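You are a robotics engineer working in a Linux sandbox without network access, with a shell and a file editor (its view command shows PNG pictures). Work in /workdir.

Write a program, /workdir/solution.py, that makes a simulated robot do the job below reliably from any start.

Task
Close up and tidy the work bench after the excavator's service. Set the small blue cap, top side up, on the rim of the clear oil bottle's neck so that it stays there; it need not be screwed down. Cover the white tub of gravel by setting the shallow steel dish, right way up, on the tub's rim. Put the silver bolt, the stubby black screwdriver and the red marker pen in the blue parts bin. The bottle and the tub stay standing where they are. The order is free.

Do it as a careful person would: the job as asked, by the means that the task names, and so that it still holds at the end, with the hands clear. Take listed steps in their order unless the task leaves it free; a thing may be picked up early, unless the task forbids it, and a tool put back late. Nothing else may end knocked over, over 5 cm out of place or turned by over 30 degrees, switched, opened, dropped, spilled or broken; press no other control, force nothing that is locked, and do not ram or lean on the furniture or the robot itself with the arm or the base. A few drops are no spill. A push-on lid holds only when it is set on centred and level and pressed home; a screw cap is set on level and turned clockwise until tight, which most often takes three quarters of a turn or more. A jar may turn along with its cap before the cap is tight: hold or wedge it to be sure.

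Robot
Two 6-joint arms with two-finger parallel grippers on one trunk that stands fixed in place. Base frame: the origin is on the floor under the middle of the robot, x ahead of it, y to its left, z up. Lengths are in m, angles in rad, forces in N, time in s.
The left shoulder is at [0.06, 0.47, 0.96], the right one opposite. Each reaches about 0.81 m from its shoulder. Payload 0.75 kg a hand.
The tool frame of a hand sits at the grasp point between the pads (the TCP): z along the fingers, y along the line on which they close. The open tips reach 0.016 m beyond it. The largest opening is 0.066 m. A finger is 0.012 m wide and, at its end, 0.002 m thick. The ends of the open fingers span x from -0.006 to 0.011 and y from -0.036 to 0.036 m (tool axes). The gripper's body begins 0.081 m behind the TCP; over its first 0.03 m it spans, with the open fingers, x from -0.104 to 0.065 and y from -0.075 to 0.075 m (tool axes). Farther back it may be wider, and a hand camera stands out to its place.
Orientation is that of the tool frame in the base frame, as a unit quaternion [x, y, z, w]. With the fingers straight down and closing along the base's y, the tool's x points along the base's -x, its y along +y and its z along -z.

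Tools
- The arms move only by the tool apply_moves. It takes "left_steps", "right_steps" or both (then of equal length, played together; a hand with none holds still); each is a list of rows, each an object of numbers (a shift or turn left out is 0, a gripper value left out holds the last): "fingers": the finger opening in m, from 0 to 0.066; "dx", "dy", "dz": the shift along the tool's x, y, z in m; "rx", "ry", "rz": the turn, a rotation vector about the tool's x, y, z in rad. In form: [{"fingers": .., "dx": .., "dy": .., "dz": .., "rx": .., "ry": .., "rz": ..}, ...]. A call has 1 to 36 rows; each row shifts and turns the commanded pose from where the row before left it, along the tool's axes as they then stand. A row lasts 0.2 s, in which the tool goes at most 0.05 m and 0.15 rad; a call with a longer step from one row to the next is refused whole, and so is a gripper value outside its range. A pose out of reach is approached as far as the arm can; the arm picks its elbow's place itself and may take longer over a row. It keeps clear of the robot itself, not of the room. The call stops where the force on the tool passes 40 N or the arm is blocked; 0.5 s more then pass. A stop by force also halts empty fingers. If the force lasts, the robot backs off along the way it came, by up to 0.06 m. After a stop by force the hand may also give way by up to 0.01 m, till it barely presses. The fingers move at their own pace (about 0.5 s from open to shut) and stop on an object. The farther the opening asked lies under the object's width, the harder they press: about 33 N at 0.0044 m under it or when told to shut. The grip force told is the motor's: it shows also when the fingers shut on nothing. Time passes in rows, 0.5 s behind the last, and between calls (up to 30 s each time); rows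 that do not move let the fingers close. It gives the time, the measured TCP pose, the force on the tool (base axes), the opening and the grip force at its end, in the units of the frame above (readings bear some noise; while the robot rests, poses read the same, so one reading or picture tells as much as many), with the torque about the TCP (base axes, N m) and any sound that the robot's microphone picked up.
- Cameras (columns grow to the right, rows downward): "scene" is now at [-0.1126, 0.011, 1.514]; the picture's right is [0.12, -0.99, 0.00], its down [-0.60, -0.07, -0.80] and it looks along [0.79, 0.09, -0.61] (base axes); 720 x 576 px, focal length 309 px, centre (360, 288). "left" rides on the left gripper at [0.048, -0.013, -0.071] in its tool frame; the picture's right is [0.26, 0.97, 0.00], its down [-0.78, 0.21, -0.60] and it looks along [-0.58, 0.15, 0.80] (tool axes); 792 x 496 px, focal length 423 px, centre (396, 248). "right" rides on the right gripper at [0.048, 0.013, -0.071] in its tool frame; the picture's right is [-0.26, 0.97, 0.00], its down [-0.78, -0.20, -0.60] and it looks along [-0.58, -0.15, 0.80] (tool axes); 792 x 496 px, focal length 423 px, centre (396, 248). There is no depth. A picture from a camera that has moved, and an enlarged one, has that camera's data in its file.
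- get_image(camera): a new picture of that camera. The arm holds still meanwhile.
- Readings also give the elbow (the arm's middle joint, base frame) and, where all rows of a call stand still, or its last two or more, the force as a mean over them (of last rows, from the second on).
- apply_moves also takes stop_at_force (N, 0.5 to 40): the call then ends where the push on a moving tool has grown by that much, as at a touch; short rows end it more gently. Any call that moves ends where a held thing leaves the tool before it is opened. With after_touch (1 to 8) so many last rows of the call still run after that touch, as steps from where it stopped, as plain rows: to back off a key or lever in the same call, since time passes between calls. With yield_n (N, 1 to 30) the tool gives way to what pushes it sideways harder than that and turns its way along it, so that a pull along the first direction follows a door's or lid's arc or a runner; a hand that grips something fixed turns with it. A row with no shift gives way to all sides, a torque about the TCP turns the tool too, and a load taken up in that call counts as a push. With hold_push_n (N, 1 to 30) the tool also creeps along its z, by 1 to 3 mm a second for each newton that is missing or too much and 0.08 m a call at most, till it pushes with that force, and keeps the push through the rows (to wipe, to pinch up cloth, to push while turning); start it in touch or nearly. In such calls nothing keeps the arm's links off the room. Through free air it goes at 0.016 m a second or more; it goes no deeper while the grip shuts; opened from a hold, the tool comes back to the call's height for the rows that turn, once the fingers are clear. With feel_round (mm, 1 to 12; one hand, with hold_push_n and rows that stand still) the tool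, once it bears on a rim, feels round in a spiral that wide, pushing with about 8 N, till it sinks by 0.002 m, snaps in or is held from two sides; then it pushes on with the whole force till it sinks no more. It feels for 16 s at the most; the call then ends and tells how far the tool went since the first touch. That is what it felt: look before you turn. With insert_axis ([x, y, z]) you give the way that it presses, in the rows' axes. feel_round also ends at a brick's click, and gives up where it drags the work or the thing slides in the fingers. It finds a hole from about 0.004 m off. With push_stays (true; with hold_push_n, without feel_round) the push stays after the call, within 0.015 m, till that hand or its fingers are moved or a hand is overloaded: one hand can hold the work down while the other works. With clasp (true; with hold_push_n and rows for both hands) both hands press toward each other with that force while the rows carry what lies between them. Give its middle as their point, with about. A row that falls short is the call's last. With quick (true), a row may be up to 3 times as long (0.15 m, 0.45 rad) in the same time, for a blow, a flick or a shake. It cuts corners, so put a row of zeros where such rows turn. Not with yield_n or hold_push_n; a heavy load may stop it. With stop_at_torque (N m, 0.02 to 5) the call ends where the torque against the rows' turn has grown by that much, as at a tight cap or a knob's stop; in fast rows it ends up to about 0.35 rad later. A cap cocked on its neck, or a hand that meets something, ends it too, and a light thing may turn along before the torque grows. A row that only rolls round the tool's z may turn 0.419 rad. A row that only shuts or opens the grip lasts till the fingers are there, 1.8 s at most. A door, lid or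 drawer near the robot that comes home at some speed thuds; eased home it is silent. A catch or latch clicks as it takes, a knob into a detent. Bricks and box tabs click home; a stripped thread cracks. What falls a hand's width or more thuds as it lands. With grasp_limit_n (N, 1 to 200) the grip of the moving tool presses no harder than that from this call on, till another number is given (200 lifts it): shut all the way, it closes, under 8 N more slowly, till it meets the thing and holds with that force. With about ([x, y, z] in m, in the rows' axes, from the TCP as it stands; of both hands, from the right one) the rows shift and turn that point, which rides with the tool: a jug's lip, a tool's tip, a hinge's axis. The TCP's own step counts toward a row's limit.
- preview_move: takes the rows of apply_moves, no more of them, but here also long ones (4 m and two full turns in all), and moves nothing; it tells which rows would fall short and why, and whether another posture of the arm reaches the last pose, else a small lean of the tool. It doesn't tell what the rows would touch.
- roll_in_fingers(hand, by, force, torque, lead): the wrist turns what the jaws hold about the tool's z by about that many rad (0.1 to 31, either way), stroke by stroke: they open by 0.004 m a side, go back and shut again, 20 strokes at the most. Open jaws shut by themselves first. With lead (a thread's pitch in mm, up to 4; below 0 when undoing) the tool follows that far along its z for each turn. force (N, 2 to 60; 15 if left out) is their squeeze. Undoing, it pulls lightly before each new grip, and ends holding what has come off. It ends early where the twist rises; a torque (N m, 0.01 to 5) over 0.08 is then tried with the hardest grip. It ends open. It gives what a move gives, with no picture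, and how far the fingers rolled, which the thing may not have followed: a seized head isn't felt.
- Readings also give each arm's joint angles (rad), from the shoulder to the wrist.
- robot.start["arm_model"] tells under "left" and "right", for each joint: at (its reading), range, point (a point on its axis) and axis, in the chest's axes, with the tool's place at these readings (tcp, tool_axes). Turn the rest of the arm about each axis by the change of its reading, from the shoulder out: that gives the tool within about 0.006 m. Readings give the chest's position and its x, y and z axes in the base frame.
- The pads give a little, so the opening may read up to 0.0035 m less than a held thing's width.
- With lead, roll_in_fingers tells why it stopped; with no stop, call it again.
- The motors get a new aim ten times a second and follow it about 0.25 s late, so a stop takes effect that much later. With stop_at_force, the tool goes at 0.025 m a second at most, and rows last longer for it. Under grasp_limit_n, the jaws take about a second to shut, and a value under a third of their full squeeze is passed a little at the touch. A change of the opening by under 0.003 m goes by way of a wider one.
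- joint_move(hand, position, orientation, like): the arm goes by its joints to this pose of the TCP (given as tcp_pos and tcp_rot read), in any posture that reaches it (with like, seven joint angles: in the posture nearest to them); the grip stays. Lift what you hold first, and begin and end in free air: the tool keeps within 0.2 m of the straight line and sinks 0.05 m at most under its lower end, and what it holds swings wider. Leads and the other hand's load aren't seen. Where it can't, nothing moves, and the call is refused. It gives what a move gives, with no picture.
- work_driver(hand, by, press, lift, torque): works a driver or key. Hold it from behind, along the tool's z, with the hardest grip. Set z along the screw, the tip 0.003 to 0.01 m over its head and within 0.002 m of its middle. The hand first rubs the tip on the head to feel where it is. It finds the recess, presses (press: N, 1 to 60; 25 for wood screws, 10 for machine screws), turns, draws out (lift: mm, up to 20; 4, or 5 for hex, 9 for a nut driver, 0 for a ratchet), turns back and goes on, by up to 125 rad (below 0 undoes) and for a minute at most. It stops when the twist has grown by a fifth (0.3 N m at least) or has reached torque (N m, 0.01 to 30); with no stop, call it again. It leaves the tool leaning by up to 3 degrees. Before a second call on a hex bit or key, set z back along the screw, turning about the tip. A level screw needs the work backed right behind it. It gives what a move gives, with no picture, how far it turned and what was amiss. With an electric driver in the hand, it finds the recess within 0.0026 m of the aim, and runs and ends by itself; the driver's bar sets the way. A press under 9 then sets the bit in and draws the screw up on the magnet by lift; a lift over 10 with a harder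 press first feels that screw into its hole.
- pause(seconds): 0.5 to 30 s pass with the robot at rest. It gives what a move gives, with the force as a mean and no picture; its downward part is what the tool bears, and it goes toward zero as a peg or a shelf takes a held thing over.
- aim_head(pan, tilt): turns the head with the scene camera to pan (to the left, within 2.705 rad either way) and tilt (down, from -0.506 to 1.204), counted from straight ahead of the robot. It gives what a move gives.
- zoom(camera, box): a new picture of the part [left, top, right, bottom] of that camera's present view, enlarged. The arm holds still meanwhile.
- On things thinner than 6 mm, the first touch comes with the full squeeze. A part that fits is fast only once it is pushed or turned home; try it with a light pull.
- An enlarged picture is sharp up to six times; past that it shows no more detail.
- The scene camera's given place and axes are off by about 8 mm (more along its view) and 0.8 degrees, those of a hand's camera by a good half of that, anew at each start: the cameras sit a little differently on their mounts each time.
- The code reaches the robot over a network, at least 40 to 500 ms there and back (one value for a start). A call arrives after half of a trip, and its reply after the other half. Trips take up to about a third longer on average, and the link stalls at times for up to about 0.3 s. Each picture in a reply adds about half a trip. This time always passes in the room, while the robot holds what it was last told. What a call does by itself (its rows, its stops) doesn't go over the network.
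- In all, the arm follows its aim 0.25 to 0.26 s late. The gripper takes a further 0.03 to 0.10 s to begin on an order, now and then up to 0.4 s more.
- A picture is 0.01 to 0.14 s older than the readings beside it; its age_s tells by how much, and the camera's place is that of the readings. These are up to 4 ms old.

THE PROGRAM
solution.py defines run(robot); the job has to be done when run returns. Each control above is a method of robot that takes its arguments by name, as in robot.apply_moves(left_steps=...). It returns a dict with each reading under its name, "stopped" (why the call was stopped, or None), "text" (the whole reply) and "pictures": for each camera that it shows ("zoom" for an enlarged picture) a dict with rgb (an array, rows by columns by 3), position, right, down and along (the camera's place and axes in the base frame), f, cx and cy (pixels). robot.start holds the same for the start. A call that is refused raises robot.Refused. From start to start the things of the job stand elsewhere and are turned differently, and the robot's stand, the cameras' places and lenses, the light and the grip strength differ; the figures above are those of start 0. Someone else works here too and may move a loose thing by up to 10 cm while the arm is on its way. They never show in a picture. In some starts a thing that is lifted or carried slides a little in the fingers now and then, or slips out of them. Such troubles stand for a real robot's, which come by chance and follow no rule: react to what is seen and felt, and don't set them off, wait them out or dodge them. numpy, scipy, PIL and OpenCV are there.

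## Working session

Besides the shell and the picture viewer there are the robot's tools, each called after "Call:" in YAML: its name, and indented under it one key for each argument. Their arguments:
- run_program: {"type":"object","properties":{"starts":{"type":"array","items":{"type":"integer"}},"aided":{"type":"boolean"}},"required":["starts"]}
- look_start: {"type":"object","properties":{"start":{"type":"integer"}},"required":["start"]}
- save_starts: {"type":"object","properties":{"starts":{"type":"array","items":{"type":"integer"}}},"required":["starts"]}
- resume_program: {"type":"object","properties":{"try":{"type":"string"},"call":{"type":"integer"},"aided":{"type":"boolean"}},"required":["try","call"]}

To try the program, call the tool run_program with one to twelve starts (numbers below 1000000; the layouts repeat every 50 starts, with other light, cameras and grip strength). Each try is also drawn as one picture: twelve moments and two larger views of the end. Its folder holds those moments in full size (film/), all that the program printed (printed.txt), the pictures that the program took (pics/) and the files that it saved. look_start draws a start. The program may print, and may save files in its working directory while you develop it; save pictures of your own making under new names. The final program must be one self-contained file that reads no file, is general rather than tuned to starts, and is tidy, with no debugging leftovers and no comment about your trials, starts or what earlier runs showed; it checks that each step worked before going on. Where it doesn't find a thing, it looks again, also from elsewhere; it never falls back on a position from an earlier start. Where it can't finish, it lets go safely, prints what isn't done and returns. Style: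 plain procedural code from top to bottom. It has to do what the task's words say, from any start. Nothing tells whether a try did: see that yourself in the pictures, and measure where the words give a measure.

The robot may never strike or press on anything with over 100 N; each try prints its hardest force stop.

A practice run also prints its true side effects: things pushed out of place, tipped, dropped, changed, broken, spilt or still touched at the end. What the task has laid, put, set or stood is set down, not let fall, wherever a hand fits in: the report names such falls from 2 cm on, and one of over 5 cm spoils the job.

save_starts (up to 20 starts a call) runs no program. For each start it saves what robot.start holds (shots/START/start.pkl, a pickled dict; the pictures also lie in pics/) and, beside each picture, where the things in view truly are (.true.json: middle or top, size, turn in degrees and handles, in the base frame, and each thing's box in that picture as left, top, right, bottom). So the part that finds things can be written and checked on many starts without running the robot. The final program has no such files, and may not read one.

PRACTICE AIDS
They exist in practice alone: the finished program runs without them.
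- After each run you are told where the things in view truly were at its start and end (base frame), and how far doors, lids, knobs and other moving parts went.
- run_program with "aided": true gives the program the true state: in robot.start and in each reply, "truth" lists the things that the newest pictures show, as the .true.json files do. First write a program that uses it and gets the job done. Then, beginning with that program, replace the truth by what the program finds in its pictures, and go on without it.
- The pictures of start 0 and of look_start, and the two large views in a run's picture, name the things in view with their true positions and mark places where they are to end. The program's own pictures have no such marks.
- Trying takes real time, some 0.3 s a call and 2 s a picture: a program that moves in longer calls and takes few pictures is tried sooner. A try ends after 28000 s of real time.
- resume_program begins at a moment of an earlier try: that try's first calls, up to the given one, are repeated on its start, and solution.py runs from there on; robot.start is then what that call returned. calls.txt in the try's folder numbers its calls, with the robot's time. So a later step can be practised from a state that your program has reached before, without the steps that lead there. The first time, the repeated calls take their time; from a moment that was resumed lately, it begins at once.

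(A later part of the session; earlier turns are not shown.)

```bash
cd /workdir && cat parts/p2_cam.py
```

```text
# ---------------------------------------------------------------- cameras and their calibration

MOUNT = {"left": frame([0.048, -0.0127, -0.071], rotation([-0.5436, -0.4189, 1.2644])),
         "right": frame([0.048, 0.0127, -0.071], rotation([-0.4482, -0.5828, 1.7590]))}
# The calibration holds shift and turn of the scene camera, then for each arm the offsets
# of its joints, shift and turn of its camera, and shift and turn of its foot.
ARM_PART = {"left": slice(6, 24), "right": slice(24, 42)}
CALIBRATION_SPREAD = np.array([0.008] * 3 + [0.014] * 3 + 2 * (
    [0.01, 0.01, 0.015, 0.04, 0.04, 0.05] + [0.004] * 3 + [0.007] * 3 + [0.004, 0.003, 0.002, 0.006, 0.006, 0.001]))
FINGER_CORNER = np.array([0.0083, 0.001, 0.016])
FINGER = np.array([[-0.0025, 0, 0.016], [0.0085, 0, 0.016], [-0.0025, 0.0012, 0.016], [0.0085, 0.0012, 0.016],
                   [-0.021, 0.005, -0.06], [0.025, 0.006, -0.06], [-0.021, 0.032, -0.06], [0.025, 0.032, -0.06]])
KNUCKLE = np.array([[x, y, z] for y in (0.006, 0.028)
                    for x, z in ((0, -0.037), (0.02, -0.037), (0.026, -0.044), (0.029, -0.052), (0.029, -0.06))])
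CELL = 0.001
MAP_CORNER, MAP_SHAPE = np.array([0.95, 0.85]), (780, 1700)


def camera_of(picture):
    axes = np.stack([picture["right"], picture["down"], picture["along"]], 1)
    return SimpleNamespace(pose=frame(picture["position"], Rotation.from_matrix(axes).as_matrix()),
                           f=picture["f"], centre=np.array([picture["cx"], picture["cy"]]) - 0.5)


def project(camera, points):
    local = (points - camera.pose[:3, 3]) @ camera.pose[:3, :3]
    return camera.centre + camera.f * local[..., :2] / np.maximum(local[..., 2:], 0.005)


def on_level(camera, pixels, height=BENCH_Z):
    """Where the rays of these pixels meet a level plane."""
    rays = (np.asarray(pixels) - camera.centre) / camera.f @ camera.pose[:3, :2].T + camera.pose[:3, 2]
    return camera.pose[:3, 3] + rays * (height - camera.pose[2, 3]) / np.minimum(rays[..., 2:], -1e-3)


def mount_of(hand, calibration):
    numbers = calibration[ARM_PART[hand]]
    return frame(MOUNT[hand][:3, 3] + numbers[6:9], rotation(numbers[9:12]) @ MOUNT[hand][:3, :3])


def true_camera(S, shot, calibration=None):
    """The camera of a shot, corrected by the calibration."""
    calibration = S.calibration if calibration is None else calibration
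    pose = shot.given.pose
    if shot.hand is None:
        pose = frame(pose[:3, 3] + calibration[:3], rotation(calibration[3:6]) @ pose[:3, :3])
    else:
        pose = tool_for_reading(shot.hand, shot.q, calibration) @ shot.rest @ mount_of(shot.hand, calibration)
    return SimpleNamespace(pose=pose, f=shot.given.f, centre=shot.given.centre)


def scene_shot(S, around=None):
    """Enlarged scene pictures joined into one: of the whole bench, or around some points."""
    scale, width, height = 4, 180, 144
    rgb, seen = np.zeros((2 * height * scale, 720 * scale, 3), np.uint8), np.zeros((2 * height * scale, 720 * scale), bool)
    corners = list(itertools.product(range(0, 720, width), (height, 2 * height)))
    if around is not None:
        pixels = project(true_camera(S, S.scene), around) / scale + [0, height]
        low, high = pixels.min(0), pixels.max(0)
        spans = []
        for a, b, size, first, last in zip(low, high, (width, height), (0, height), (720, 3 * height)):
            count = int((b - a) / size) + 1
            start = (a + b - count * size) / 2
            spans.append({int(np.clip(start + k * size, first, last - size)) for k in range(count)})
        corners = list(itertools.product(*spans))
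    for left, top in corners:
        picture = S.robot.zoom(camera="scene", box=[left, top, left + width, top + height])["pictures"]["zoom"]
        window = np.s_[(top - height) * scale:top * scale, left * scale:(left + width) * scale]
        rgb[window], seen[window] = picture["rgb"], True
    given = camera_of(picture)
    given.centre = given.centre + np.array([left, top - height]) * scale
    return SimpleNamespace(hand=None, given=given, rgb=rgb, seen=seen)


def hand_shot(S, hand):
    picture = S.robot.get_image(camera=hand)["pictures"][hand]
    given, q = camera_of(picture), read_joints(S, hand)
    rest = np.linalg.inv(tool_at(hand, q)) @ given.pose @ np.linalg.inv(MOUNT[hand])
    shot = SimpleNamespace(hand=hand, given=given, rgb=picture["rgb"], q=q, rest=rest, gap=finger_gap(S, hand))
    shot.seen = ~finger_mask(S, shot)
    return shot


def tool_camera(S, shot, calibration=None):
    """A hand's camera in the axes of its own tool."""
    pose = mount_of(shot.hand, S.calibration if calibration is None else calibration)
    return SimpleNamespace(pose=pose, f=shot.given.f, centre=shot.given.centre)


def finger_points(points, side, gap):
    return (points + [0, gap / 2, 0]) * [1, side, 1]


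def outline_mask(camera, points, shape, margin=0):
    """The pixels that a convex body covers."""
    hull = cv2.convexHull(np.clip(project(camera, points), -2e4, 2e4).astype(np.float32))
    mask = cv2.fillConvexPoly(np.zeros(shape, np.uint8), np.round(hull).astype(np.int32), 1)
    if margin:
        cv2.polylines(mask, [np.round(hull).astype(np.int32)], True, 1, 2 * margin)
    return mask > 0


def finger_mask(S, shot):
    camera = tool_camera(S, shot)
    return np.any([outline_mask(camera, finger_points(part, side, shot.gap), shot.rgb.shape[:2], 4)
                   for side in (-1, 1) for part in (FINGER, KNUCKLE)], 0)


def fingertip_pixels(S, shots):
    """The outer corners of the open fingertips: what stays dark in all the shots."""
    camera, gap = tool_camera(S, shots[0]), shots[0].gap
    light = blur(np.max([shot.rgb.max(2) for shot in shots], 0), 0.7)
    found = []
    for side in (-1, 1):
        tip, beyond = project(camera, finger_points(FINGER_CORNER + [[0, 0, 0], [0.002, -0.0005, 0.002]], side, gap))
        rows, columns = np.mgrid[:light.shape[0], :light.shape[1]]
        near = np.hypot(columns - tip[0], rows - tip[1]) < 90
        dark = morph(light < np.percentile(light[near], [5, 80]).mean(), cv2.MORPH_OPEN, 3)
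        labels = cv2.connectedComponents(dark.astype(np.uint8))[1]
        finger = near & dark & (labels == np.bincount(labels[near & dark]).argmax())
        pixels = np.c_[columns[finger], rows[finger]]
        ahead = pixels @ unit(beyond - tip)
        found.append(pixels[ahead > ahead.max() - 1].mean(0))
    return SimpleNamespace(shot=shots[0], pixels=np.array(found))


def cell_points(view, cells):
    """Bench points of a top view's cells (column, row)."""
    cells = np.asarray(cells, float)
    return np.concatenate([view.corner - cells[..., ::-1] * CELL, np.full(cells.shape[:-1] + (1,), BENCH_Z)], -1)


def top_view(S, shot):
    """A shot redrawn on the bench's plane, with far things at the top."""
    camera = true_camera(S, shot)
    rows, columns = np.nonzero(shot.seen[::8, ::8])
    points = on_level(camera, 8 * np.c_[columns, rows])[:, :2]
    reach = 2.2 * (camera.pose[2, 3] - BENCH_Z)
    points = np.clip(points, camera.pose[:2, 3] - reach, camera.pose[:2, 3] + reach)
    cells = np.clip((MAP_CORNER - points) / CELL, 0, MAP_SHAPE).astype(int)
    first = np.minimum(cells.min(0), np.array(MAP_SHAPE) - 16)
    size = np.maximum(cells.max(0) - first, 16)
    view = SimpleNamespace(shot=shot, camera=camera, first=first, corner=MAP_CORNER - first * CELL)
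    points = cell_points(view, np.stack(np.meshgrid(np.arange(size[1]), np.arange(size[0])), -1))
    pixels = project(camera, points).astype(np.float32)
    view.rgb = cv2.remap(shot.rgb, pixels, None, cv2.INTER_LINEAR).astype(np.float32)
    view.seen = cv2.remap(shot.seen.astype(np.uint8) * 255, pixels, None, cv2.INTER_LINEAR) == 255
    view.seen &= length(points[..., :2] - camera.pose[:2, 3]) < reach
    return view


def blur(image, sigma):
    return cv2.GaussianBlur(image.astype(np.float32), (0, 0), sigma)


def masked_blur(image, mask, sigma):
    return blur(image * mask, sigma) / np.maximum(blur(mask, sigma), 1e-3)


def morph(mask, operation, size):
    kernel = cv2.getStructuringElement(cv2.MORPH_ELLIPSE, (size, size))
    return cv2.morphologyEx(mask.astype(np.uint8), operation, kernel) > 0


def tones(rgb):
    """Brightness, blue against red and green against both, on a log scale."""
    red, green, blue = np.moveaxis(np.log(rgb + 4.0), -1, 0)
    return np.stack([(red + green + blue) / 3, blue - red, green - (red + blue) / 2], -1)


def bench_grain(view):
    """The mottling of the bare bench top in a view, and where the bench is bare."""
    tone = tones(blur(view.rgb, 1.0))
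    light = blur(tone[..., 0], 1.5)
    smooth = view.seen & (np.hypot(*np.gradient(light)) < 0.02)
    greyish = smooth & (light > np.log(55)) & (np.abs(tone[..., 1] - 0.17) < 0.28)
    if greyish.sum() < 2000:
        return np.zeros_like(light), np.zeros_like(smooth)
    bare = smooth & (np.abs(tone - np.median(tone[greyish], 0)) < [0.4, 0.08, 0.04]).all(-1)
    bare = morph(morph(bare, cv2.MORPH_ERODE, 7), cv2.MORPH_OPEN, 15)
    grain = masked_blur(tone[..., 0], bare, 1.2) - masked_blur(tone[..., 0], bare, 5)
    grain = (grain - masked_blur(grain, bare, 5)) * bare
    return grain / np.sqrt(masked_blur(grain ** 2, bare, 12) + 0.002 ** 2), bare


def on_map(view, values):
    (top, left), (rows, columns) = view.first, values.shape
    whole = np.zeros(MAP_SHAPE, values.dtype)
    whole[top:top + rows, left:left + columns] = values
    return whole


def draw_map(S):
    """From the scene picture: the bench's mottling, which hand pictures are matched to, its extent and what is bare."""
    view = top_view(S, S.scene)
    grain, bare = (on_map(view, values) for values in bench_grain(view))
    labels = cv2.connectedComponents(bare.astype(np.uint8))[1]
    top = bare & (np.bincount(labels.ravel())[labels] > 4000)
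    bench = cv2.fillConvexPoly(np.zeros(MAP_SHAPE, np.uint8), cv2.convexHull(cv2.findNonZero(top.astype(np.uint8))), 1)
    S.map = SimpleNamespace(grain=grain, bare=bare, bench=morph(bench, cv2.MORPH_DILATE, 15), corner=MAP_CORNER, camera=view.camera)


def map_value(values, points):
    rows, columns = np.moveaxis(np.clip((MAP_CORNER - points[..., :2]) / CELL, 0, np.subtract(MAP_SHAPE, 1)).astype(int), -1, 0)
    return values[rows, columns]


def match_grain(S, view, reach):
    """Patches of bench that a hand's view shares with the map: cells in the map, here and there."""
    half, found = 22, []
    grain, bare = bench_grain(view)
    padded = np.pad(S.map.grain, reach)
    step = int(np.clip(np.sqrt(bare.sum() / 120), 10, 40))
    for row, column in zip(*grid(*(np.arange(half, size - half, step) for size in bare.shape))):
        window = np.s_[row - half:row + half + 1, column - half:column + half + 1]
        patch, weight = grain[window], bare[window].astype(np.float32)
        if weight.mean() < 0.65:
            continue
        top, left = view.first + (row - half, column - half)
        area = padded[top:top + 2 * (half + reach) + 1, left:left + 2 * (half + reach) + 1]
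        energy = np.maximum(cv2.matchTemplate(area ** 2, weight, cv2.TM_CCORR), 0.4 * weight.sum())
        fit = cv2.matchTemplate(area, patch, cv2.TM_CCORR) / np.sqrt(energy * (patch ** 2).sum() + 1e-6)
        _, best, _, (i, j) = cv2.minMaxLoc(fit)
        if best > 0.4 and 0 < min(i, j) and max(i, j) < 2 * reach:
            here = np.array([left, top]) + half
            slip = np.array([i + peak_offset(*fit[j, i - 1:i + 2]), j + peak_offset(*fit[j - 1:j + 2, i])]) - reach
            found.append((here, here + slip))
    return np.array(found).reshape(-1, 2, 2)


def peak_offset(before, peak, after):
    return (before - after) / np.minimum(2 * (before + after - 2 * peak), -1e-9)


def tie_to_map(S, shot, reach):
    """Pixels of a hand's shot and of the scene picture that show the same spots of the bench."""
    view = top_view(S, shot)
    pairs = match_grain(S, view, reach)
    if len(pairs) < 8:
        return None
    here, there = pairs[:, 0].astype(np.float32), pairs[:, 1].astype(np.float32)
    _, agree = cv2.estimateAffine2D(here, there, ransacReprojThreshold=1.0 + reach / 20, maxIters=3000)
    keep = np.flatnonzero(agree) if agree is not None else []
    if len(keep) < max(8, 0.25 * len(pairs)):
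        return None
    keep = keep[np.linspace(0, len(keep) - 1, min(len(keep), 40)).astype(int)]
    return SimpleNamespace(shot=shot, pixels=project(view.camera, cell_points(S.map, here[keep])),
                           scene_pixels=project(S.map.camera, cell_points(S.map, there[keep])))


def calibration_misfit(calibration, S):
    scene = true_camera(S, S.scene, calibration)
    misfit = [calibration / CALIBRATION_SPREAD]
    for tie in S.ties:
        seen = on_level(true_camera(S, tie.shot, calibration), tie.pixels)
        misfit.append((seen - on_level(scene, tie.scene_pixels))[:, :2].ravel() / 0.002)
    for tips in S.fingertips:
        corners = np.array([finger_points(FINGER_CORNER, side, tips.shot.gap) for side in (-1, 1)])
        misfit.append((project(tool_camera(S, tips.shot, calibration), corners) - tips.pixels).ravel())
    return np.concatenate(misfit)


def refit_calibration(S):
    S.calibration = least_squares(calibration_misfit, S.calibration, args=(S,), loss="soft_l1",
                                  x_scale=CALIBRATION_SPREAD, max_nfev=6).x
```

```bash
cd /workdir && cat parts/p3_shape.py parts/p4_find.py
```

```text
# ---------------------------------------------------------------- the things and their shapes
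# A thing's pose has its origin under its middle, z up and x along its length.

GOALS = {"marker": "bin", "screwdriver": "bin", "bolt": "bin", "dish": "tub", "cap": "bottle"}
RODS = ("marker", "screwdriver", "bolt")
AXIS_HEIGHT = {"marker": 0.009, "screwdriver": 0.0165, "bolt": 0.0065}
# Turned shapes as rings: place along the axis and radius.
RINGS = {
    "cap": [(0, 0.017), (0.016, 0.017)],
    "bottle": [(0, 0.034), (0.125, 0.034), (0.165, 0.018), (0.188, 0.015)],
    "dish": [(0, 0.06), (0.02, 0.067), (0.042, 0.075)],
    "tub": [(0, 0.05), (0.085, 0.058)],
    "marker": [(x, 0.009) for x in np.linspace(-0.0675, 0.0675, 8)],
    "screwdriver": [(-0.0475, 0.012), (-0.035, 0.0165), (-0.015, 0.0165), (0.005, 0.013), (0.025, 0.003), (0.0475, 0.003)],
    "bolt": [(-0.029, 0.009), (-0.022, 0.009), (-0.005, 0.005), (0.012, 0.005), (0.029, 0.005)]}
BIN_HALF, BIN_HEIGHT, BIN_LIP, BIN_FLOOR = np.array([0.1175, 0.075]), 0.125, 0.068, 0.005
# What the arms keep clear of, as prisms: x, y, half length, half width, rounding and height.
PRISMS = {
    "cap": [(0, 0, 0, 0, 0.017, 0.016)],
    "bottle": [(0, 0, 0, 0, 0.04, 0.15), (0, 0, 0, 0, 0.026, 0.19)],
    "dish": [(0, 0, 0, 0, 0.075, 0.042)],
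    "tub": [(0, 0, 0, 0, 0.06, 0.086)],
    "marker": [(0, 0, 0.059, 0, 0.009, 0.018)],
    "screwdriver": [(-0.021, 0, 0.01, 0, 0.0165, 0.033), (0.025, 0, 0.02, 0, 0.003, 0.02)],
    "bolt": [(0, 0, 0.021, 0, 0.008, 0.016)],
    "bin": [(0, 0.073, 0.1175, 0.002, 0, BIN_HEIGHT), (0, -0.073, 0.1175, 0.002, 0, BIN_HEIGHT),
            (-0.112, 0, 0.0055, 0.075, 0, BIN_HEIGHT), (0.113, 0, 0.0045, 0.075, 0, BIN_LIP)]}


def standing(x, y, yaw=0.0, z=BENCH_Z):
    x, y, yaw, z = np.broadcast_arrays(x, y, yaw, z)
    return frame(np.stack([x, y, z], -1), turn(2, yaw))


def ring(name, count, place, radius, squareness=0.0, lift=0.0):
    """Points on a circle round a thing's axis."""
    angles = np.linspace(0, 2 * np.pi, count, endpoint=False)
    points = heading(angles) * radius * (1 + squareness * np.sin(2 * angles[:, None]) ** 2) + [0, 0, place]
    return points[:, [2, 0, 1]] + [0, 0, AXIS_HEIGHT[name] + lift] if name in RODS else points


def surface_points(name):
    if name == "bin":
        return np.stack(grid(BIN_HALF[0] * np.array([-1, 1]), BIN_HALF[1] * np.array([-1, 1]), [0, BIN_HEIGHT]), -1)
    return np.concatenate([ring(name, 8 if name in RODS else 24, *size) for size in RINGS[name]])


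def beside(prism, pose, points):
    """Level distance of points from the side of a thing's prism."""
    local = (points - pose[:2, 3]) @ turn(2, np.arctan2(pose[1, 0], pose[0, 0]))[:2, :2]
    return length(excess(np.abs(local - prism[:2]) - prism[2:4])) - prism[4]


def excess(value):
    return np.maximum(value, 0)


def random_tries(low, high, count):
    return np.random.default_rng(0).uniform(low, high, (count, len(low)))


def search(cost, tries, low, high, chains=64, rounds=5, stride=0.12):
    """The cheapest numbers in a box: the best of some tries, bettered by ever finer random steps."""
    random, span, brood = np.random.default_rng(0), np.subtract(high, low), 6
    if len(tries) == 0:
        return np.array(low, float), np.inf
    costs = np.nan_to_num(cost(tries), nan=np.inf, posinf=np.inf)
    while chains > 1:
        best = np.argsort(costs)[:chains]
        tries, costs = tries[best], costs[best]
        for _ in range(rounds):
            shape = (len(tries), brood, len(span))
            steps = random.normal(size=shape) * (random.random(shape) < 0.6) * random.uniform(0.1, 1, shape[:2] + (1,))
            fresh = np.clip(tries[:, None] + steps * stride * span, low, high)
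            fresh_costs = np.nan_to_num(cost(fresh.reshape(-1, len(span))), nan=np.inf, posinf=np.inf).reshape(shape[:2])
            pick = np.arange(len(tries)), fresh_costs.argmin(1)
            better = fresh_costs[pick] < costs
            tries[better], costs[better] = fresh[pick][better], fresh_costs[pick][better]
        chains, brood, stride = chains // 2, 2 * brood, 0.65 * stride
    return tries[costs.argmin()], costs.min()


# ---------------------------------------------------------------- finding things in pictures

# A paint tells how the tones change toward the inside of an outline, and whether the other way counts too.
PAINTS = {"blue": (0, 1, 0, 0), "hole": (0, -1, 0, 0), "red": (0, -0.5, -0.5, 0), "amber": (0, -2, 0, 0),
          "dark": (-1, -2, 0, 0), "bright": (1, 0, 0, 0), "pale": (0.7, -3, 0, 0), "line": (1, 0, 0, 1)}


def turned(name, paint, *rings):
    """A convex part of a thing, spanned by rings round its axis."""
    return SimpleNamespace(paint=paint, solid=len(rings) > 1, points=np.concatenate([ring(name, 48, *r) for r in rings]))


def slab(paint, *levels):
    """A convex part of a thing, spanned by rectangles: height, x from and to, y from and to."""
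    points = np.array([(x, y, level[0]) for level in levels for x in level[1:3] for y in level[3:]])
    return SimpleNamespace(paint=paint, solid=len(levels) > 1, points=points)


PARTS = {
    "cap": [turned("cap", "blue", (0, 0.0167), (0.0155, 0.0167), (0.016, 0.0161)),
            turned("cap", "line", (0.0151, 0.0162))],
    "bottle": [turned("bottle", "amber", (0, 0.0287), (0.004, 0.0337), (0.1304, 0.0337), (0.1643, 0.0155)),
               turned("bottle", "blue", (0.1706, 0.0169), (0.1721, 0.0169)), turned("bottle", "hole", (0.172, 0.0136))],
    "dish": [turned("dish", "line", (0.0413, 0.0749)), turned("dish", "line", (0.012, 0.0639)),
             turned("dish", None, (0, 0.055), (0.012, 0.065), (0.0413, 0.0749))],
    "tub": [turned("tub", "pale", (0, 0.0501), (0.0856, 0.0579)), turned("tub", "line", (0.0856, 0.0577))],
    "marker": [turned("marker", "bright", (-0.0586, 0.0084), (0.0193, 0.0084)),
               turned("marker", "red", (0.0217, 0.0091), (0.0675, 0.0085)),
               turned("marker", "red", (-0.0664, 0.0083), (-0.0586, 0.0084))],
    "screwdriver": [turned("screwdriver", "dark", (-0.0482, 0.004), (-0.0435, 0.015, 0.07), (-0.0394, 0.0172, 0.07),
                           (-0.019, 0.0165, 0.07), (-0.005, 0.012, 0.1)),
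                    turned("screwdriver", "dark", (-0.007, 0.012, 0.1), (0.001, 0.0133, 0.1), (0.003, 0.011)),
                    turned("screwdriver", "bright", (0.004, 0.002), (0.033, 0.002)),
                    turned("screwdriver", "dark", (0.033, 0.0028), (0.043, 0.0027), (0.048, 0.001))],
    "bolt": [turned("bolt", "bright", (-0.024, 0.0042, 0, 0.0014), (0.0261, 0.0035)),
             slab("bright", (0.0169, -0.029, -0.0228, -0.005, 0.005)),
             turned("bolt", None, (-0.029, 0.009, 0, 0.002), (-0.0228, 0.009, 0, 0.002))],
    "bin": [slab("blue", (0, -0.112, 0.114, -0.071, 0.071), (0.0655, -0.112, 0.118, -0.071, 0.071)),
            slab("blue", (0, -0.112, -0.11, -0.071, 0.071), (0.124, -0.114, -0.112, -0.074, 0.074)),
            slab("blue", (0, -0.112, 0.114, 0.062, 0.071), (0.124, -0.114, 0.117, 0.066, 0.074)),
            slab("blue", (0, -0.112, 0.114, -0.071, -0.062), (0.124, -0.114, 0.117, -0.074, -0.066))]}
# The step of the search for each thing, and the score from which it counts as seen.
STEP = {"cap": 0.004, "bottle": 0.005, "dish": 0.005, "tub": 0.005, "marker": 0.006, "screwdriver": 0.006,
        "bolt": 0.004, "bin": 0.012}
SEEN_FROM = {"cap": 0.6, "bottle": 0.55, "dish": 0.53, "tub": 0.55, "marker": 0.7, "screwdriver": 0.6,
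             "bolt": 0.56, "bin": 0.66}
CLEAR_EDGE, CHANCE_SCORE = 0.06, 0.35


def size_of(name):
    return np.ptp(surface_points(name), axis=0)


def outline(name, eye, count):
    """Some points, outward normals and paints along the outlines that a thing shows to an eye, in its own axes."""
    look, spacing = unit(-eye), np.pi * size_of(name)[:2].mean() / count
    across = unit(np.cross(look, [0.6, 0.8, 0] if abs(look[2]) > 0.5 else UP))
    shown = []
    for part in PARTS[name]:
        rays = part.points - eye
        flat = rays @ np.c_[across, np.cross(look, across)] * length(eye) / np.maximum(rays @ look, 0.005)[:, None]
        order = cv2.convexHull(flat.astype(np.float32), returnPoints=False)[:, 0]
        order = np.r_[order, order[0]]
        run = np.r_[0, np.cumsum(length(np.diff(flat[order], axis=0)))]
        marks = np.arange(min(spacing, run[-1]) / 2, run[-1], spacing)
        sides = unit(np.cross(rays[order[1:]], rays[order[:-1]]))
        points = np.stack([np.interp(marks, run, values) for values in part.points[order].T], -1)
        shown.append(SimpleNamespace(paint=part.paint, solid=part.solid, sides=sides, distance=length(rays.mean(0)),
                                     points=points, normals=sides[np.searchsorted(run, marks) - 1]))
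    samples = []
    for a in (part for part in shown if part.paint):
        keep = np.ones(len(a.points), bool)
        for b in shown:
            if a is not b and a.solid and b.solid and (b.distance < a.distance or b.paint == a.paint):
                keep &= ((a.points - eye) @ b.sides.T).max(1) > -0.0003
        samples.append((a.points[keep], a.normals[keep], np.repeat(a.paint, keep.sum())))
    return [np.concatenate(values) for values in zip(*samples)]


def sight(S, shot):
    """A shot made ready for the search: its tones, NaN where nothing is seen, and the tone of the bare bench."""
    view = SimpleNamespace(camera=true_camera(S, shot), tone=tones(blur(shot.rgb, 0.6)))
    view.tone[~shot.seen] = np.nan
    bench = tones_at(view, cell_points(S.map, 8 * np.argwhere(S.map.bare[::8, ::8])[:, ::-1]))
    bench = bench[np.isfinite(bench[:, 0])]
    view.bench = np.median(bench, 0) if len(bench) > 20 else None
    return view


def screened(view, things):
    """A view with what these things cover left out."""
    tone = view.tone.copy()
    for name, pose in things.items():
        for part in PARTS[name]:
            tone[outline_mask(view.camera, carry(pose, part.points), tone.shape[:2], 2)] = np.nan
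    return SimpleNamespace(camera=view.camera, tone=tone, bench=view.bench)


def tones_at(view, points):
    pixels = project(view.camera, points).astype(np.float32).reshape(-1, 2)
    padded = np.resize(pixels, (len(pixels) // 1000 + 1, 1000, 2))
    found = cv2.remap(view.tone, padded, None, cv2.INTER_LINEAR, borderValue=(np.nan,) * 3)
    return found.reshape(-1, 3)[:len(pixels)].reshape(points.shape)


def eye_of(view, poses):
    return carry(np.linalg.inv(poses), view.camera.pose[None, :3, 3])[..., 0, :]


def edge_maps(tone, paint, spread=2):
    """For each of twelve directions, how clear an edge of a paint faces that way within some pixels."""
    down, right = (np.nan_to_num(-2.5 * slope) for slope in np.gradient(blur(tone @ np.float32(paint[:3]), 0.6)))
    size = np.hypot(down, right) + 1e-6
    clearness = size / (0.5 * size + 0.5 * cv2.dilate(size, np.ones((4 * spread + 1,) * 2)) + CLEAR_EDGE)
    maps = np.full((12, tone.shape[0] + 2, tone.shape[1] + 2), np.nan, np.float32)
    for layer, (x, y, _) in zip(maps, np.float32(heading(np.arange(12) * np.pi / 6))):
        facing = (x * right + y * down) / size
        facing = np.square(np.square(facing if paint[3] else excess(facing)))
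        layer[1:-1, 1:-1] = blur(cv2.dilate(clearness * facing, np.ones((2 * spread - 1,) * 2)), 0.5 * spread) + 0 * tone[..., 0]
    return maps


def likely_places(view, name, places, count):
    """The places at which something of a thing's main colour stands out most from what is round it."""
    levels = places[:, None] + np.array([[0.5], [0.8]]) * size_of(name)[2] * UP
    around = levels[:, :1] + 0.9 * size_of(name)[1] * heading(np.arange(12) * np.pi / 6)
    inside, outside = (tones_at(view, points) @ np.float32(PAINTS[PARTS[name][0].paint][:3]) for points in (levels, around))
    stands_out = np.median(np.nan_to_num(np.fmax(*inside.T)[:, None] - outside, nan=0.1), 1)
    return places[np.argsort(-stands_out)[:count]]


def rough_poses(view, name, places, count):
    """The few poses, with the thing lying at one of some places, that agree best with a picture."""
    step, size = STEP[name], size_of(name)
    places = places[np.isfinite(tones_at(view, places[:, None] + np.array([[0], [size[2]]]) * UP)).any((1, 2))]
    if len(places) == 0:
        return []
    yaws = np.arange(0, 2 * np.pi, 3 * step / size[0]) if name in RODS + ("bin",) else np.zeros(1)
    if len(yaws) > 1:
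        places = likely_places(view, name, places, 60000 // len(yaws))
    poses = standing(*places[:, :2].T[..., None], yaws, places[:, 2:]).reshape(-1, 4, 4)
    poses = poses @ standing(-PARTS[name][0].points[:, 0].mean(), 0, 0, 0)
    eyes, scores = eye_of(view, poses), np.zeros(len(poses))
    scale = min(1, 3.5 * np.median(length(eyes)) / (step * view.camera.f))
    tone = cv2.resize(view.tone, None, fx=scale, fy=scale, interpolation=cv2.INTER_AREA)
    kinds = sorted({part.paint for part in PARTS[name] if part.paint})
    maps = np.array([edge_maps(tone, PAINTS[kind]) for kind in kinds])
    groups = np.round(3 * unit(eyes)) @ [1, 8, 64]
    for group in np.unique(groups):
        points, normals, paints = outline(name, eyes[groups == group].mean(0), 36)
        on, off = (scale * project(view.camera, carry(poses[groups == group], p)) for p in (points, points + 0.001 * normals))
        facing = np.round(np.arctan2(*np.moveaxis(off - on, -1, 0)[::-1]) * 6 / np.pi).astype(int) % 12
        columns, rows = np.moveaxis(np.clip(on + 1 + scale / 2, 0, np.array(maps.shape[:1:-1]) - 1).astype(int), -1, 0)
        scores[groups == group] = np.nan_to_num(maps[np.searchsorted(kinds, paints), facing, rows, columns], nan=0.2).mean(1)
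    best, marks = [], carry(poses, np.array([[0, 0, 0], [size[0] / 4, 0, 0]]))
    while len(best) < count and scores.max() > 0:
        best.append(poses[scores.argmax()])
        scores[length(marks - marks[scores.argmax()]).max(1) < 2.5 * step] = 0
    return best


def moved(pose, twists):
    """A pose shifted and turned in its own axes."""
    return pose @ frame(twists[..., :3], rotation(twists[..., 3:]))


def edge_profiles(view, name, pose, reach):
    """The outline of a thing, and how clear an edge of the right kind is at each distance from it."""
    eye = eye_of(view, pose)
    points, normals, paints = outline(name, eye, 100)
    paints = np.float32([PAINTS[paint] for paint in paints])
    width = max(STEP[name] / 7, 0.9 * length(eye) / view.camera.f)
    offsets = np.arange(-int(3 * reach / width), int(3 * reach / width) + 1) * width / 3
    values = (tones_at(view, carry(pose, points + offsets[:, None, None] * normals)) * paints[:, :3]).sum(-1)
    change = -gaussian_filter1d(values, 3, axis=0, order=1, truncate=2.5) * 3 * np.sqrt(2 * np.pi)
    strength = excess(change) + paints[:, 3] * excess(-change)
    return points, normals, offsets, strength / (0.5 * strength + 0.5 * np.fmax.reduce(strength) + CLEAR_EDGE)


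def fit_pose(view, name, pose, freedom):
    """The pose near a guess whose outline lies best on a picture's edges, with its score and the share in sight.

    The rows of freedom are the largest shifts and turns tried, in the thing's axes."""
    for span in (1.0, 0.4):
        points, normals, offsets, profiles = edge_profiles(view, name, pose, np.abs(freedom[:, :3]).max() + 2 * STEP[name])
        effects = freedom @ np.c_[normals, np.cross(points, normals)].T
        filled, seen = np.nan_to_num(profiles), np.isfinite(profiles[len(offsets) // 2])

        def cost(numbers):
            place = np.clip((numbers @ effects - offsets[0]) / (offsets[1] - offsets[0]), 0, len(offsets) - 1.001)
            below, samples = place.astype(int), np.arange(len(points))
            values = filled[below, samples] * (1 - place % 1) + filled[below + 1, samples] * (place % 1)
            return 0.004 * (numbers ** 2).sum(1) - values @ seen / max(seen.sum(), 10)

        high = np.full(len(freedom), span)
        numbers, total = search(cost, np.r_[random_tries(-high, high, 600), [0 * high]], -high, high, 16, 3)
        pose = moved(pose, numbers @ freedom)
    around = tones_at(view, carry(pose, points + (0.001 + 2 * STEP[name]) * normals)[seen])
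    return SimpleNamespace(pose=pose, score=-total, share=seen.mean(), merit=seen.mean() * (-total - CHANCE_SCORE),
                           on_bench=bench_share(view, around))


def bench_share(view, tone):
    """The share of some tones that are the bench's, in light or shade."""
    tone = tone[np.isfinite(tone[:, 0])]
    if view.bench is None or len(tone) == 0:
        return 1.0
    return np.mean((np.abs(tone - view.bench) < [0.65, 0.16, 0.08]).all(1))


def bench_freedom(name):
    """How a thing that lies on the bench may be off a rough pose; the screwdriver may tip forward."""
    step = 1.5 * STEP[name]
    freedom = np.diag([step, step, 0, 0, 0.12, 2 * step / size_of(name)[0]])
    freedom[4, [0, 2]] = -0.002, -0.002
    return freedom[[0, 1] + [5] * (name in RODS + ("bin",)) + [4] * (name == "screwdriver")]


def bench_places(S, name):
    """A grid of places on the bench's top."""
    places = np.stack(grid(np.arange(0.2, 0.8, STEP[name]), np.arange(-0.75, 0.65, STEP[name]), [BENCH_Z]), -1)
    return places[map_value(S.map.bench, places)]


def turn_bin_round(view, pose):
    """The bin's pose with its x toward the end whose wall has the label and the gap, which are not blue."""
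    ends = [pose, pose @ standing(0, 0, np.pi, 0)]
    blues = [tones_at(view, carry(end, block((0.114, 0.114, 1), (-0.055, 0.055, 12), (0.03, 0.115, 12))))[:, 1] for end in ends]
    limit = 0.17 + (0.17 if view.bench is None else view.bench[1])
    return ends[int(np.sum(blues[1] < limit) > np.sum(blues[0] < limit) + 3)]
```

```bash
cd /workdir && cat parts/p5_plan.py
```

```text
# ---------------------------------------------------------------- planning

def block(xs, ys, zs):
    return np.stack(grid(*(np.linspace(*span) for span in (xs, ys, zs))), -1)


# Points on the undersides of gripper and arm.
GRIPPER = np.concatenate([
    block((-0.018, 0.018, 2), (-0.075, 0.075, 19), (-0.076, -0.076, 1)),
    block((-0.006, 0.006, 2), (-0.075, 0.075, 7), (-0.076, -0.076, 1)),
    block((-0.024, 0.024, 2), (-0.075, 0.075, 7), (-0.098, -0.098, 1)),
    block((-0.047, 0, 6), (-0.024, 0.024, 4), (0, 0, 1)) @ turn(1, 0.436).T + [-0.061, 0, -0.114],
    block((-0.115, -0.045, 3), (-0.024, 0.024, 3), (-0.118, -0.118, 1)),
    block((-0.028, 0.028, 2), (-0.032, 0.032, 2), (-0.11, -0.22, 8))])
CAMERA_BODY = block((-0.012, 0.016, 4), (-0.01, 0.01, 3), (0.002, -0.016, 2))
FOREARM_BODY = block((-0.04, 0.32, 19), (-0.042, 0.042, 3), (-0.04, -0.04, 1))
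FINGER_EDGES = np.concatenate([FINGER[:4] + share * (FINGER[4:] - FINGER[:4]) for share in np.linspace(0, 1.2, 7)]
                              + [KNUCKLE[3::5]])
PAD, NO_LOAD = np.array([0.003, 0.0, 0.01]), np.zeros((0, 3))
# How things are gripped: opening, height of the fingertips, turn round the thing, span along it,
# distance from its axis, slope of the gripped wall, and how far the hand may bank on top of that.
GRIPS = {name: SimpleNamespace(**dict(zip(("opening", "tips", "round", "along", "radius", "slope", "bank"), row)))
         for name, row in {
             "cap": (0.052, 0.0025, np.pi, (0, 0), 0, 0, 0),
             "dish": (0.04, 0.016, np.pi, (0, 0), 0.0675, 0.33, 0),
             "marker": (0.034, 0.001, 0.3, (-0.02, 0.02), 0, 0, 0.36),
             "screwdriver": (0.05, 0.002, 0.3, (-0.028, -0.018), 0, 0, 0.42),
             "bolt": (0.026, 0.0005, 0.45, (-0.008, 0.002), 0, 0, 0.33)}.items()}
# Margins round the things, and what it costs to come within each.
MARGINS, MARGIN_COSTS = np.array([0.004, 0.007, 0.011, 0.017, 0.026]), np.array([30, 5, 1.5, 1, 0.5])
FLOOR_CORNER, FLOOR_CELL, FLOOR_SHAPE = np.array([0.1, -0.85]), 0.002, (450, 850)
BLOCKED, LIFT = 45.0, 0.04


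def height_map(things, bench=True):
    """For each cell of the bench and each margin, the height under which a point is within that margin."""
    heights = np.zeros(FLOOR_SHAPE + MARGINS.shape, np.float32) + np.float32(BENCH_Z + MARGINS if bench else 0)
    for name, pose in things.items():
        first = np.clip((pose[:2, 3] - 0.17 - FLOOR_CORNER) / FLOOR_CELL, 0, np.subtract(FLOOR_SHAPE, 170)).astype(int)
        points = FLOOR_CORNER + (first + np.moveaxis(np.mgrid[:170, :170], 0, -1) + 0.5) * FLOOR_CELL
        window = heights[first[0]:first[0] + 170, first[1]:first[1] + 170]
        for prism in PRISMS[name]:
            near = beside(prism, pose, points)[..., None] < MARGINS
            window[:] = np.maximum(window, near * (pose[2, 3] + prism[5] + MARGINS))
    return heights


def free_space(things, touching=()):
    """Height maps for the arm, and for fingers and load, which may come near what is named in touching."""
    rest = {name: pose for name, pose in things.items() if name not in touching}
    return SimpleNamespace(arm=height_map(things), fingers=height_map(rest, "bench" not in touching))


def headroom(heights, points):
    """How far sets of points stay above a height map, for each margin."""
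    rows, columns = (np.clip((points[..., k] - np.float32(FLOOR_CORNER[k])) / FLOOR_CELL, 0, FLOOR_SHAPE[k] - 1).astype(np.int32)
                     for k in (0, 1))
    under = heights.reshape(-1, len(MARGINS)).take(np.moveaxis(rows * FLOOR_SHAPE[1] + columns, -1, 0), 0)
    return (np.moveaxis(points[..., 2], -1, 0)[..., None] - under).min(0)


def crowding(space, hand, ways, gap, load=NO_LOAD):
    """Cost of how near an arm comes to things in ways (rows of postures), with a load's points in its tool's axes."""
    _, fore, _, tool = (pose.astype(np.float32) for pose in link_frames(hand, np.nan_to_num(ways)))
    fingers = np.concatenate([finger_points(FINGER_EDGES, side, gap) for side in (-1, 1)])
    body = np.r_[GRIPPER, CAMERA_BODY + MOUNT[hand][:3, 3]]
    parts = [(space.arm, fore, FOREARM_BODY), (space.arm, tool, body), (space.fingers, tool, fingers)]
    if load.size:
        parts.append((space.fingers, tool, load[..., None, :, :]))
    room = np.min([headroom(heights, carry(pose, np.float32(points))) for heights, pose, points in parts], 0).min(-2)
    return np.clip(-room / 0.004, 0, 1) @ MARGIN_COSTS + 1000 * excess(-room[..., 0]) + 0 * ways.sum((-2, -1))


def awkwardness(hand, q):
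    """Cost of postures: near a joint's limit, with the wrist far rolled or the hand far tilted."""
    room = np.minimum(q - JOINT_LOW, JOINT_HIGH - q)
    return ((2 * excess(1 - room / 0.3) ** 2).sum(-1) + 0.3 * q[..., 3] ** 2 + 0.03 * q[..., 5] ** 2
            + 2.4 * (1 + tool_at(hand, q)[..., 2, 2]))


def grip_box(name):
    grip = GRIPS[name]
    return [-1, -1, -0.85, -1, grip.along[0]], [1, 1, 0.85, 1, grip.along[1]]


def grip_poses(name, numbers):
    """Tool poses in a thing's axes before and after the fingers shut, and what they cost.

    The numbers are the turn round the thing, side, pitch, bank and place along it."""
    grip, (angle, side, pitch, bank, along) = GRIPS[name], numbers.T
    angle = grip.round * (np.sign(angle) * excess(3 * np.abs(angle) - 2) if name in RODS else angle)
    bank = grip.bank * np.sign(bank) * excess(2 * np.abs(bank) - 1)
    axes = turn(0, bank - grip.slope) @ turn(2, np.where(side > 0, np.pi, 0)) @ turn(1, np.pi + pitch)
    tips = np.concatenate([finger_points(FINGER[:2], s, 0 if grip.slope else grip.opening) for s in (-1, 1)])
    pad = np.stack(np.broadcast_arrays(0, grip.radius, grip.tips - ((tips - PAD) @ axes[:, 2].T).min(0)), -1)
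    square, skew = frame(pad - axes @ PAD, axes), angle * (name in RODS)
    return (standing(along, 0, angle, 0) @ square, standing(along, 0, angle - skew, 0) @ square,
            12 * np.abs(skew) + 4 * np.abs(bank) + 15 * bank ** 2)


def grip_way(hand, tool):
    """Postures at a grip, just before it and lifted from it."""
    offsets = np.array([[0, 0, 0], [0.008, 0, -0.045], [0, 0, 0]]) @ np.swapaxes(tool[..., :3, :3], -1, -2)
    offsets[..., 2] = np.maximum(offsets[..., 2], [0, LIFT, LIFT])
    return joints_for(hand, shifted(tool[..., None, :, :], offsets))


def grip_cost(space, hand, name, tool):
    ways = grip_way(hand, tool)
    return awkwardness(hand, ways).mean(1) + crowding(space, hand, ways[:, :2], GRIPS[name].opening)


def goal_box(goal):
    """Range of x, y, turn, roll, tilt and gap over the seat, where a thing is set down."""
    if goal == "bin":
        return [-0.1, -0.06, -np.pi, -0.6, -0.8, 0.002], [0.1, 0.06, np.pi, 0.6, 0.8, 0.04]
    if goal == "bench":
        return [0.3, -0.55, -np.pi, 0, 0, 0], [0.66, 0.4, np.pi, 0, 0, 0]
    return [0, 0, -np.pi, 0, 0, 0], [0, 0, np.pi, 0, 0, 0]


def seat_height(goal):
    return BENCH_Z + (0 if goal == "bench" else BIN_FLOOR if goal == "bin" else RINGS[goal][-1][0])


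def goal_poses(S, name, goal, numbers):
    x, y, yaw, roll, tilt, gap = numbers.T
    axes = turn(1, tilt) @ turn(0, roll)
    poses = standing(x, y, yaw) @ frame([0, 0, 0], axes)
    if goal != "bench":
        poses = S.things[goal] @ poses
    poses[:, 2, 3] = seat_height(goal) + gap - (surface_points(name) @ axes[:, 2].T).min(0)
    return poses


def goal_way(hand, tool):
    """Postures at a goal and straight above it."""
    return joints_for(hand, shifted(tool[..., None, :, :], np.array([[0], [LIFT]]) * UP))


def fall_height(name, goal, poses):
    """How far a thing's middle sinks when it is let go."""
    middle = np.array([[np.mean(GRIPS[name].along), 0, AXIS_HEIGHT.get(name, 0)]])
    return carry(poses, middle)[..., 0, 2] - middle[0, 2] - seat_height(goal)


def others(S, *names):
    return {other: pose for other, pose in S.things.items() if other not in names}


def goal_space(S, name, goal):
    return free_space(others(S, name), ("bench",) if goal == "bin" else ("bench", goal))


def goal_cost(S, space, hand, name, goal, holds, numbers):
    poses, opening = goal_poses(S, name, goal, numbers), GRIPS[name].opening
    tool, cost = poses @ holds, 0.5 * numbers[:, 3] ** 2 + numbers[:, 4] ** 2
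    if goal == "bin":
        fall = fall_height(name, goal, poses)
        tips = carry(tool, np.concatenate([finger_points(FINGER[:2], side, opening) for side in (-1, 1)]))
        cost += (fall / 0.014) ** 2 + 400 * excess(fall - 0.015) + 3000 * excess(fall - 0.042)
        cost += 3000 * excess(seat_height(goal) + 0.002 - tips[..., 2].min(-1))
    if goal == "bench":
        room = bare_room(S, poses[:, :3, 3]) - length(surface_points(name)[:, :2]).max()
        cost += 100 * excess(0.04 - room) + 3000 * excess(0.005 - room)
    ways, load = goal_way(hand, tool), carry(np.linalg.inv(holds), surface_points(name))
    return cost + awkwardness(hand, ways).mean(1) + crowding(space, hand, ways[:, :1], opening, load)


def plan_transfer(S, hand, name, goal, pick=True, then=None, like=None):
    """The best grip and place for taking a thing to a goal, from where another transfer may go on.

    The numbers searched are five for the grip, six for the place and the turn of the next grip."""
    here, there = free_space(S.things, ("bench", name)), goal_space(S, name, goal)

    def gripping(numbers):
        tools = [(here, hand, S.things[name] @ grip_poses(name, numbers[:, :5])[0])] if pick else []
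        if then:
            lying = goal_poses(S, name, goal, numbers[:, 5:11]) @ standing(0, 0, numbers[:, 11], 0)
            tools.append((there, then.hand, lying @ then.grip))
        return tools

    def placing(numbers):
        _, holds, costs = grip_poses(name, numbers[:, :5])
        return costs + goal_cost(S, there, hand, name, goal, holds, numbers[:, 5:11])

    def cost(numbers):
        return placing(numbers) + sum(grip_cost(space, arm, name, tool) for space, arm, tool in gripping(numbers))

    free_turn = np.pi if then and name not in RODS else 0
    low, high = (a + b + [c] for a, b, c in zip(grip_box(name), goal_box(goal), (-free_turn, free_turn)))
    tries = random_tries(low, high, 100000 if then else 40000)
    tools = goal_poses(S, name, goal, tries[:, 5:11]) @ grip_poses(name, tries[:, :5])[1]
    tries = tries[np.isfinite(goal_way(hand, tools).sum((1, 2)))]
    if len(tries):
        reached = sum(grip_way(arm, tool).sum((1, 2)) for _, arm, tool in gripping(tries)) + tries[:, 0]
        tries = tries[np.isfinite(reached)][:12000 if goal in ("bin", "bench") else 2000]
    if len(tries) > 2000:
        tries = tries[np.argsort(placing(tries))[:2000]]
    if like:
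        tries = np.r_[tries, [like.numbers]]
    numbers, total = search(cost, tries, low, high, 64 if goal == "bin" else 16)
    grips, holds, _ = grip_poses(name, numbers[None, :5])
    return SimpleNamespace(name=name, hand=hand, goal=goal, cost=total, grip=grips[0], hold=holds[0],
                           numbers=numbers, target=goal_poses(S, name, goal, numbers[None, 5:11])[0])


def choose_transfer(S, name):
    """Straight to the goal if that goes well, or else by way of a free spot on the bench."""
    goal = GOALS[name]
    hands = sorted(HANDS, key=lambda hand: length(S.things[goal][:2, 3] - SHOULDER[hand][:2]))
    plans = [plan_transfer(S, hands[0], name, goal)]
    if plans[0].cost > (10 if goal == "bin" else 1):
        plans.append(plan_transfer(S, hands[1], name, goal))
    if min(plan.cost for plan in plans) > 12:
        ideal = plan_transfer(S, hands[0], name, goal, pick=False)
        plans.append(plan_transfer(S, hands[0], name, goal, like=ideal))
        detour = ideal.cost + 8 * (1 + S.detours[name])
        for hand in hands:
            if min(plan.cost for plan in plans) > detour:
                plans.append(plan_transfer(S, hand, name, "bench", then=ideal))
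                plans[-1].cost += detour
    return min(plans, key=lambda plan: plan.cost)


def plan_placing(S, plan):
    """The best place at the goal for a thing as it now sits in the fingers."""
    space = goal_space(S, plan.name, plan.goal)
    low, high = goal_box(plan.goal)
    if plan.goal == "bench":
        low, high = plan.numbers[5:11] - [0.03, 0.03, 0.2, 0, 0, 0], plan.numbers[5:11] + [0.03, 0.03, 0.2, 0, 0, 0]
    tries = random_tries(low, high, 6000 if plan.goal == "bin" else 300)
    numbers, cost = search(lambda numbers: goal_cost(S, space, plan.hand, plan.name, plan.goal, plan.hold, numbers),
                           np.r_[tries, [plan.numbers[5:11]]], low, high, 32 if plan.goal == "bin" else 4)
    plan.numbers[5:11], plan.target = numbers, goal_poses(S, plan.name, plan.goal, numbers[None])[0]
    return cost


def plan_way(S, hand, goal, load=NO_LOAD, name=None):
    """Two postures by way of which an arm gets to a goal: one over its start, one over its end."""
    space, gap = free_space(others(S, name)), finger_gap(S, hand)

    def passage(a, b, count):
        ways = a[..., None, :] + np.linspace(0, 1, count)[:, None] * (b - a)[..., None, :]
        travel = length(np.diff(tool_at(hand, ways)[..., :3, 3], axis=-2)).sum(-1)
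        costs = crowding(space, hand, ways[..., None, :], gap, load)
        return travel * (1 + 10 * costs.mean(-1)) + 0.2 * excess(costs.max(-1) - costs[..., [0, -1]].max(-1))

    def over(q):
        lifted = joints_for(hand, shifted(tool_at(hand, q), np.arange(0, 0.17, 0.04)[:, None] * UP))
        vias = raised(np.r_[[q], lifted[1:]], np.array([0, 0.1, 0.2, 0.35, 0.55])[:, None]).reshape(-1, 6)
        return vias[vias[:, 1] > JOINT_LOW[1]]

    start = true_joints(S, hand)
    first, last = over(start), over(goal)
    costs = (passage(start, first, 12)[:, None] + passage(first[:, None], last, 24) + passage(goal, last, 12))
    i, j = np.unravel_index(costs.argmin(), costs.shape)
    return first[i], last[j]


def plan_look(S, hand, points, like, distance, name, load=NO_LOAD, held=None):
    """A posture much like another from which the hand's camera has a clear view of a thing's points."""
    space, screens = free_space(others(S, held)), height_map(others(S, name, held), False)
    mount, gap = mount_of(hand, S.calibration), finger_gap(S, hand)

    def cost(q):
        camera = tool_at(hand, q) @ mount
        local = carry(np.linalg.inv(camera), points)
        slopes = local[..., :2] / np.maximum(local[..., 2:], 0.01)
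        outside = excess(np.abs(slopes - [0, -0.2]) - [0.6, 0.27]).sum(-1).mean(-1)
        rays = points[::3, None] + np.linspace(0.05, 0.8, 12)[:, None] * (camera[:, None, None, :3, 3] - points[::3, None])
        hidden = (headroom(screens, rays)[..., 0] < 0).mean(-1)
        return (60 * outside + 10 * hidden + (np.log(length(local.mean(1)) / distance) / 0.15) ** 2
                + 3 * crowding(space, hand, q[:, None], gap, load) + awkwardness(hand, q)
                + ((q - like) ** 2) @ [4, 2, 2, 2, 2, 2])

    low, high = np.maximum(like - 0.9, JOINT_LOW + 0.03), np.minimum(like + 0.9, JOINT_HIGH - 0.03)
    return search(cost, random_tries(low, high, 3000), low, high, 16)[0]
```

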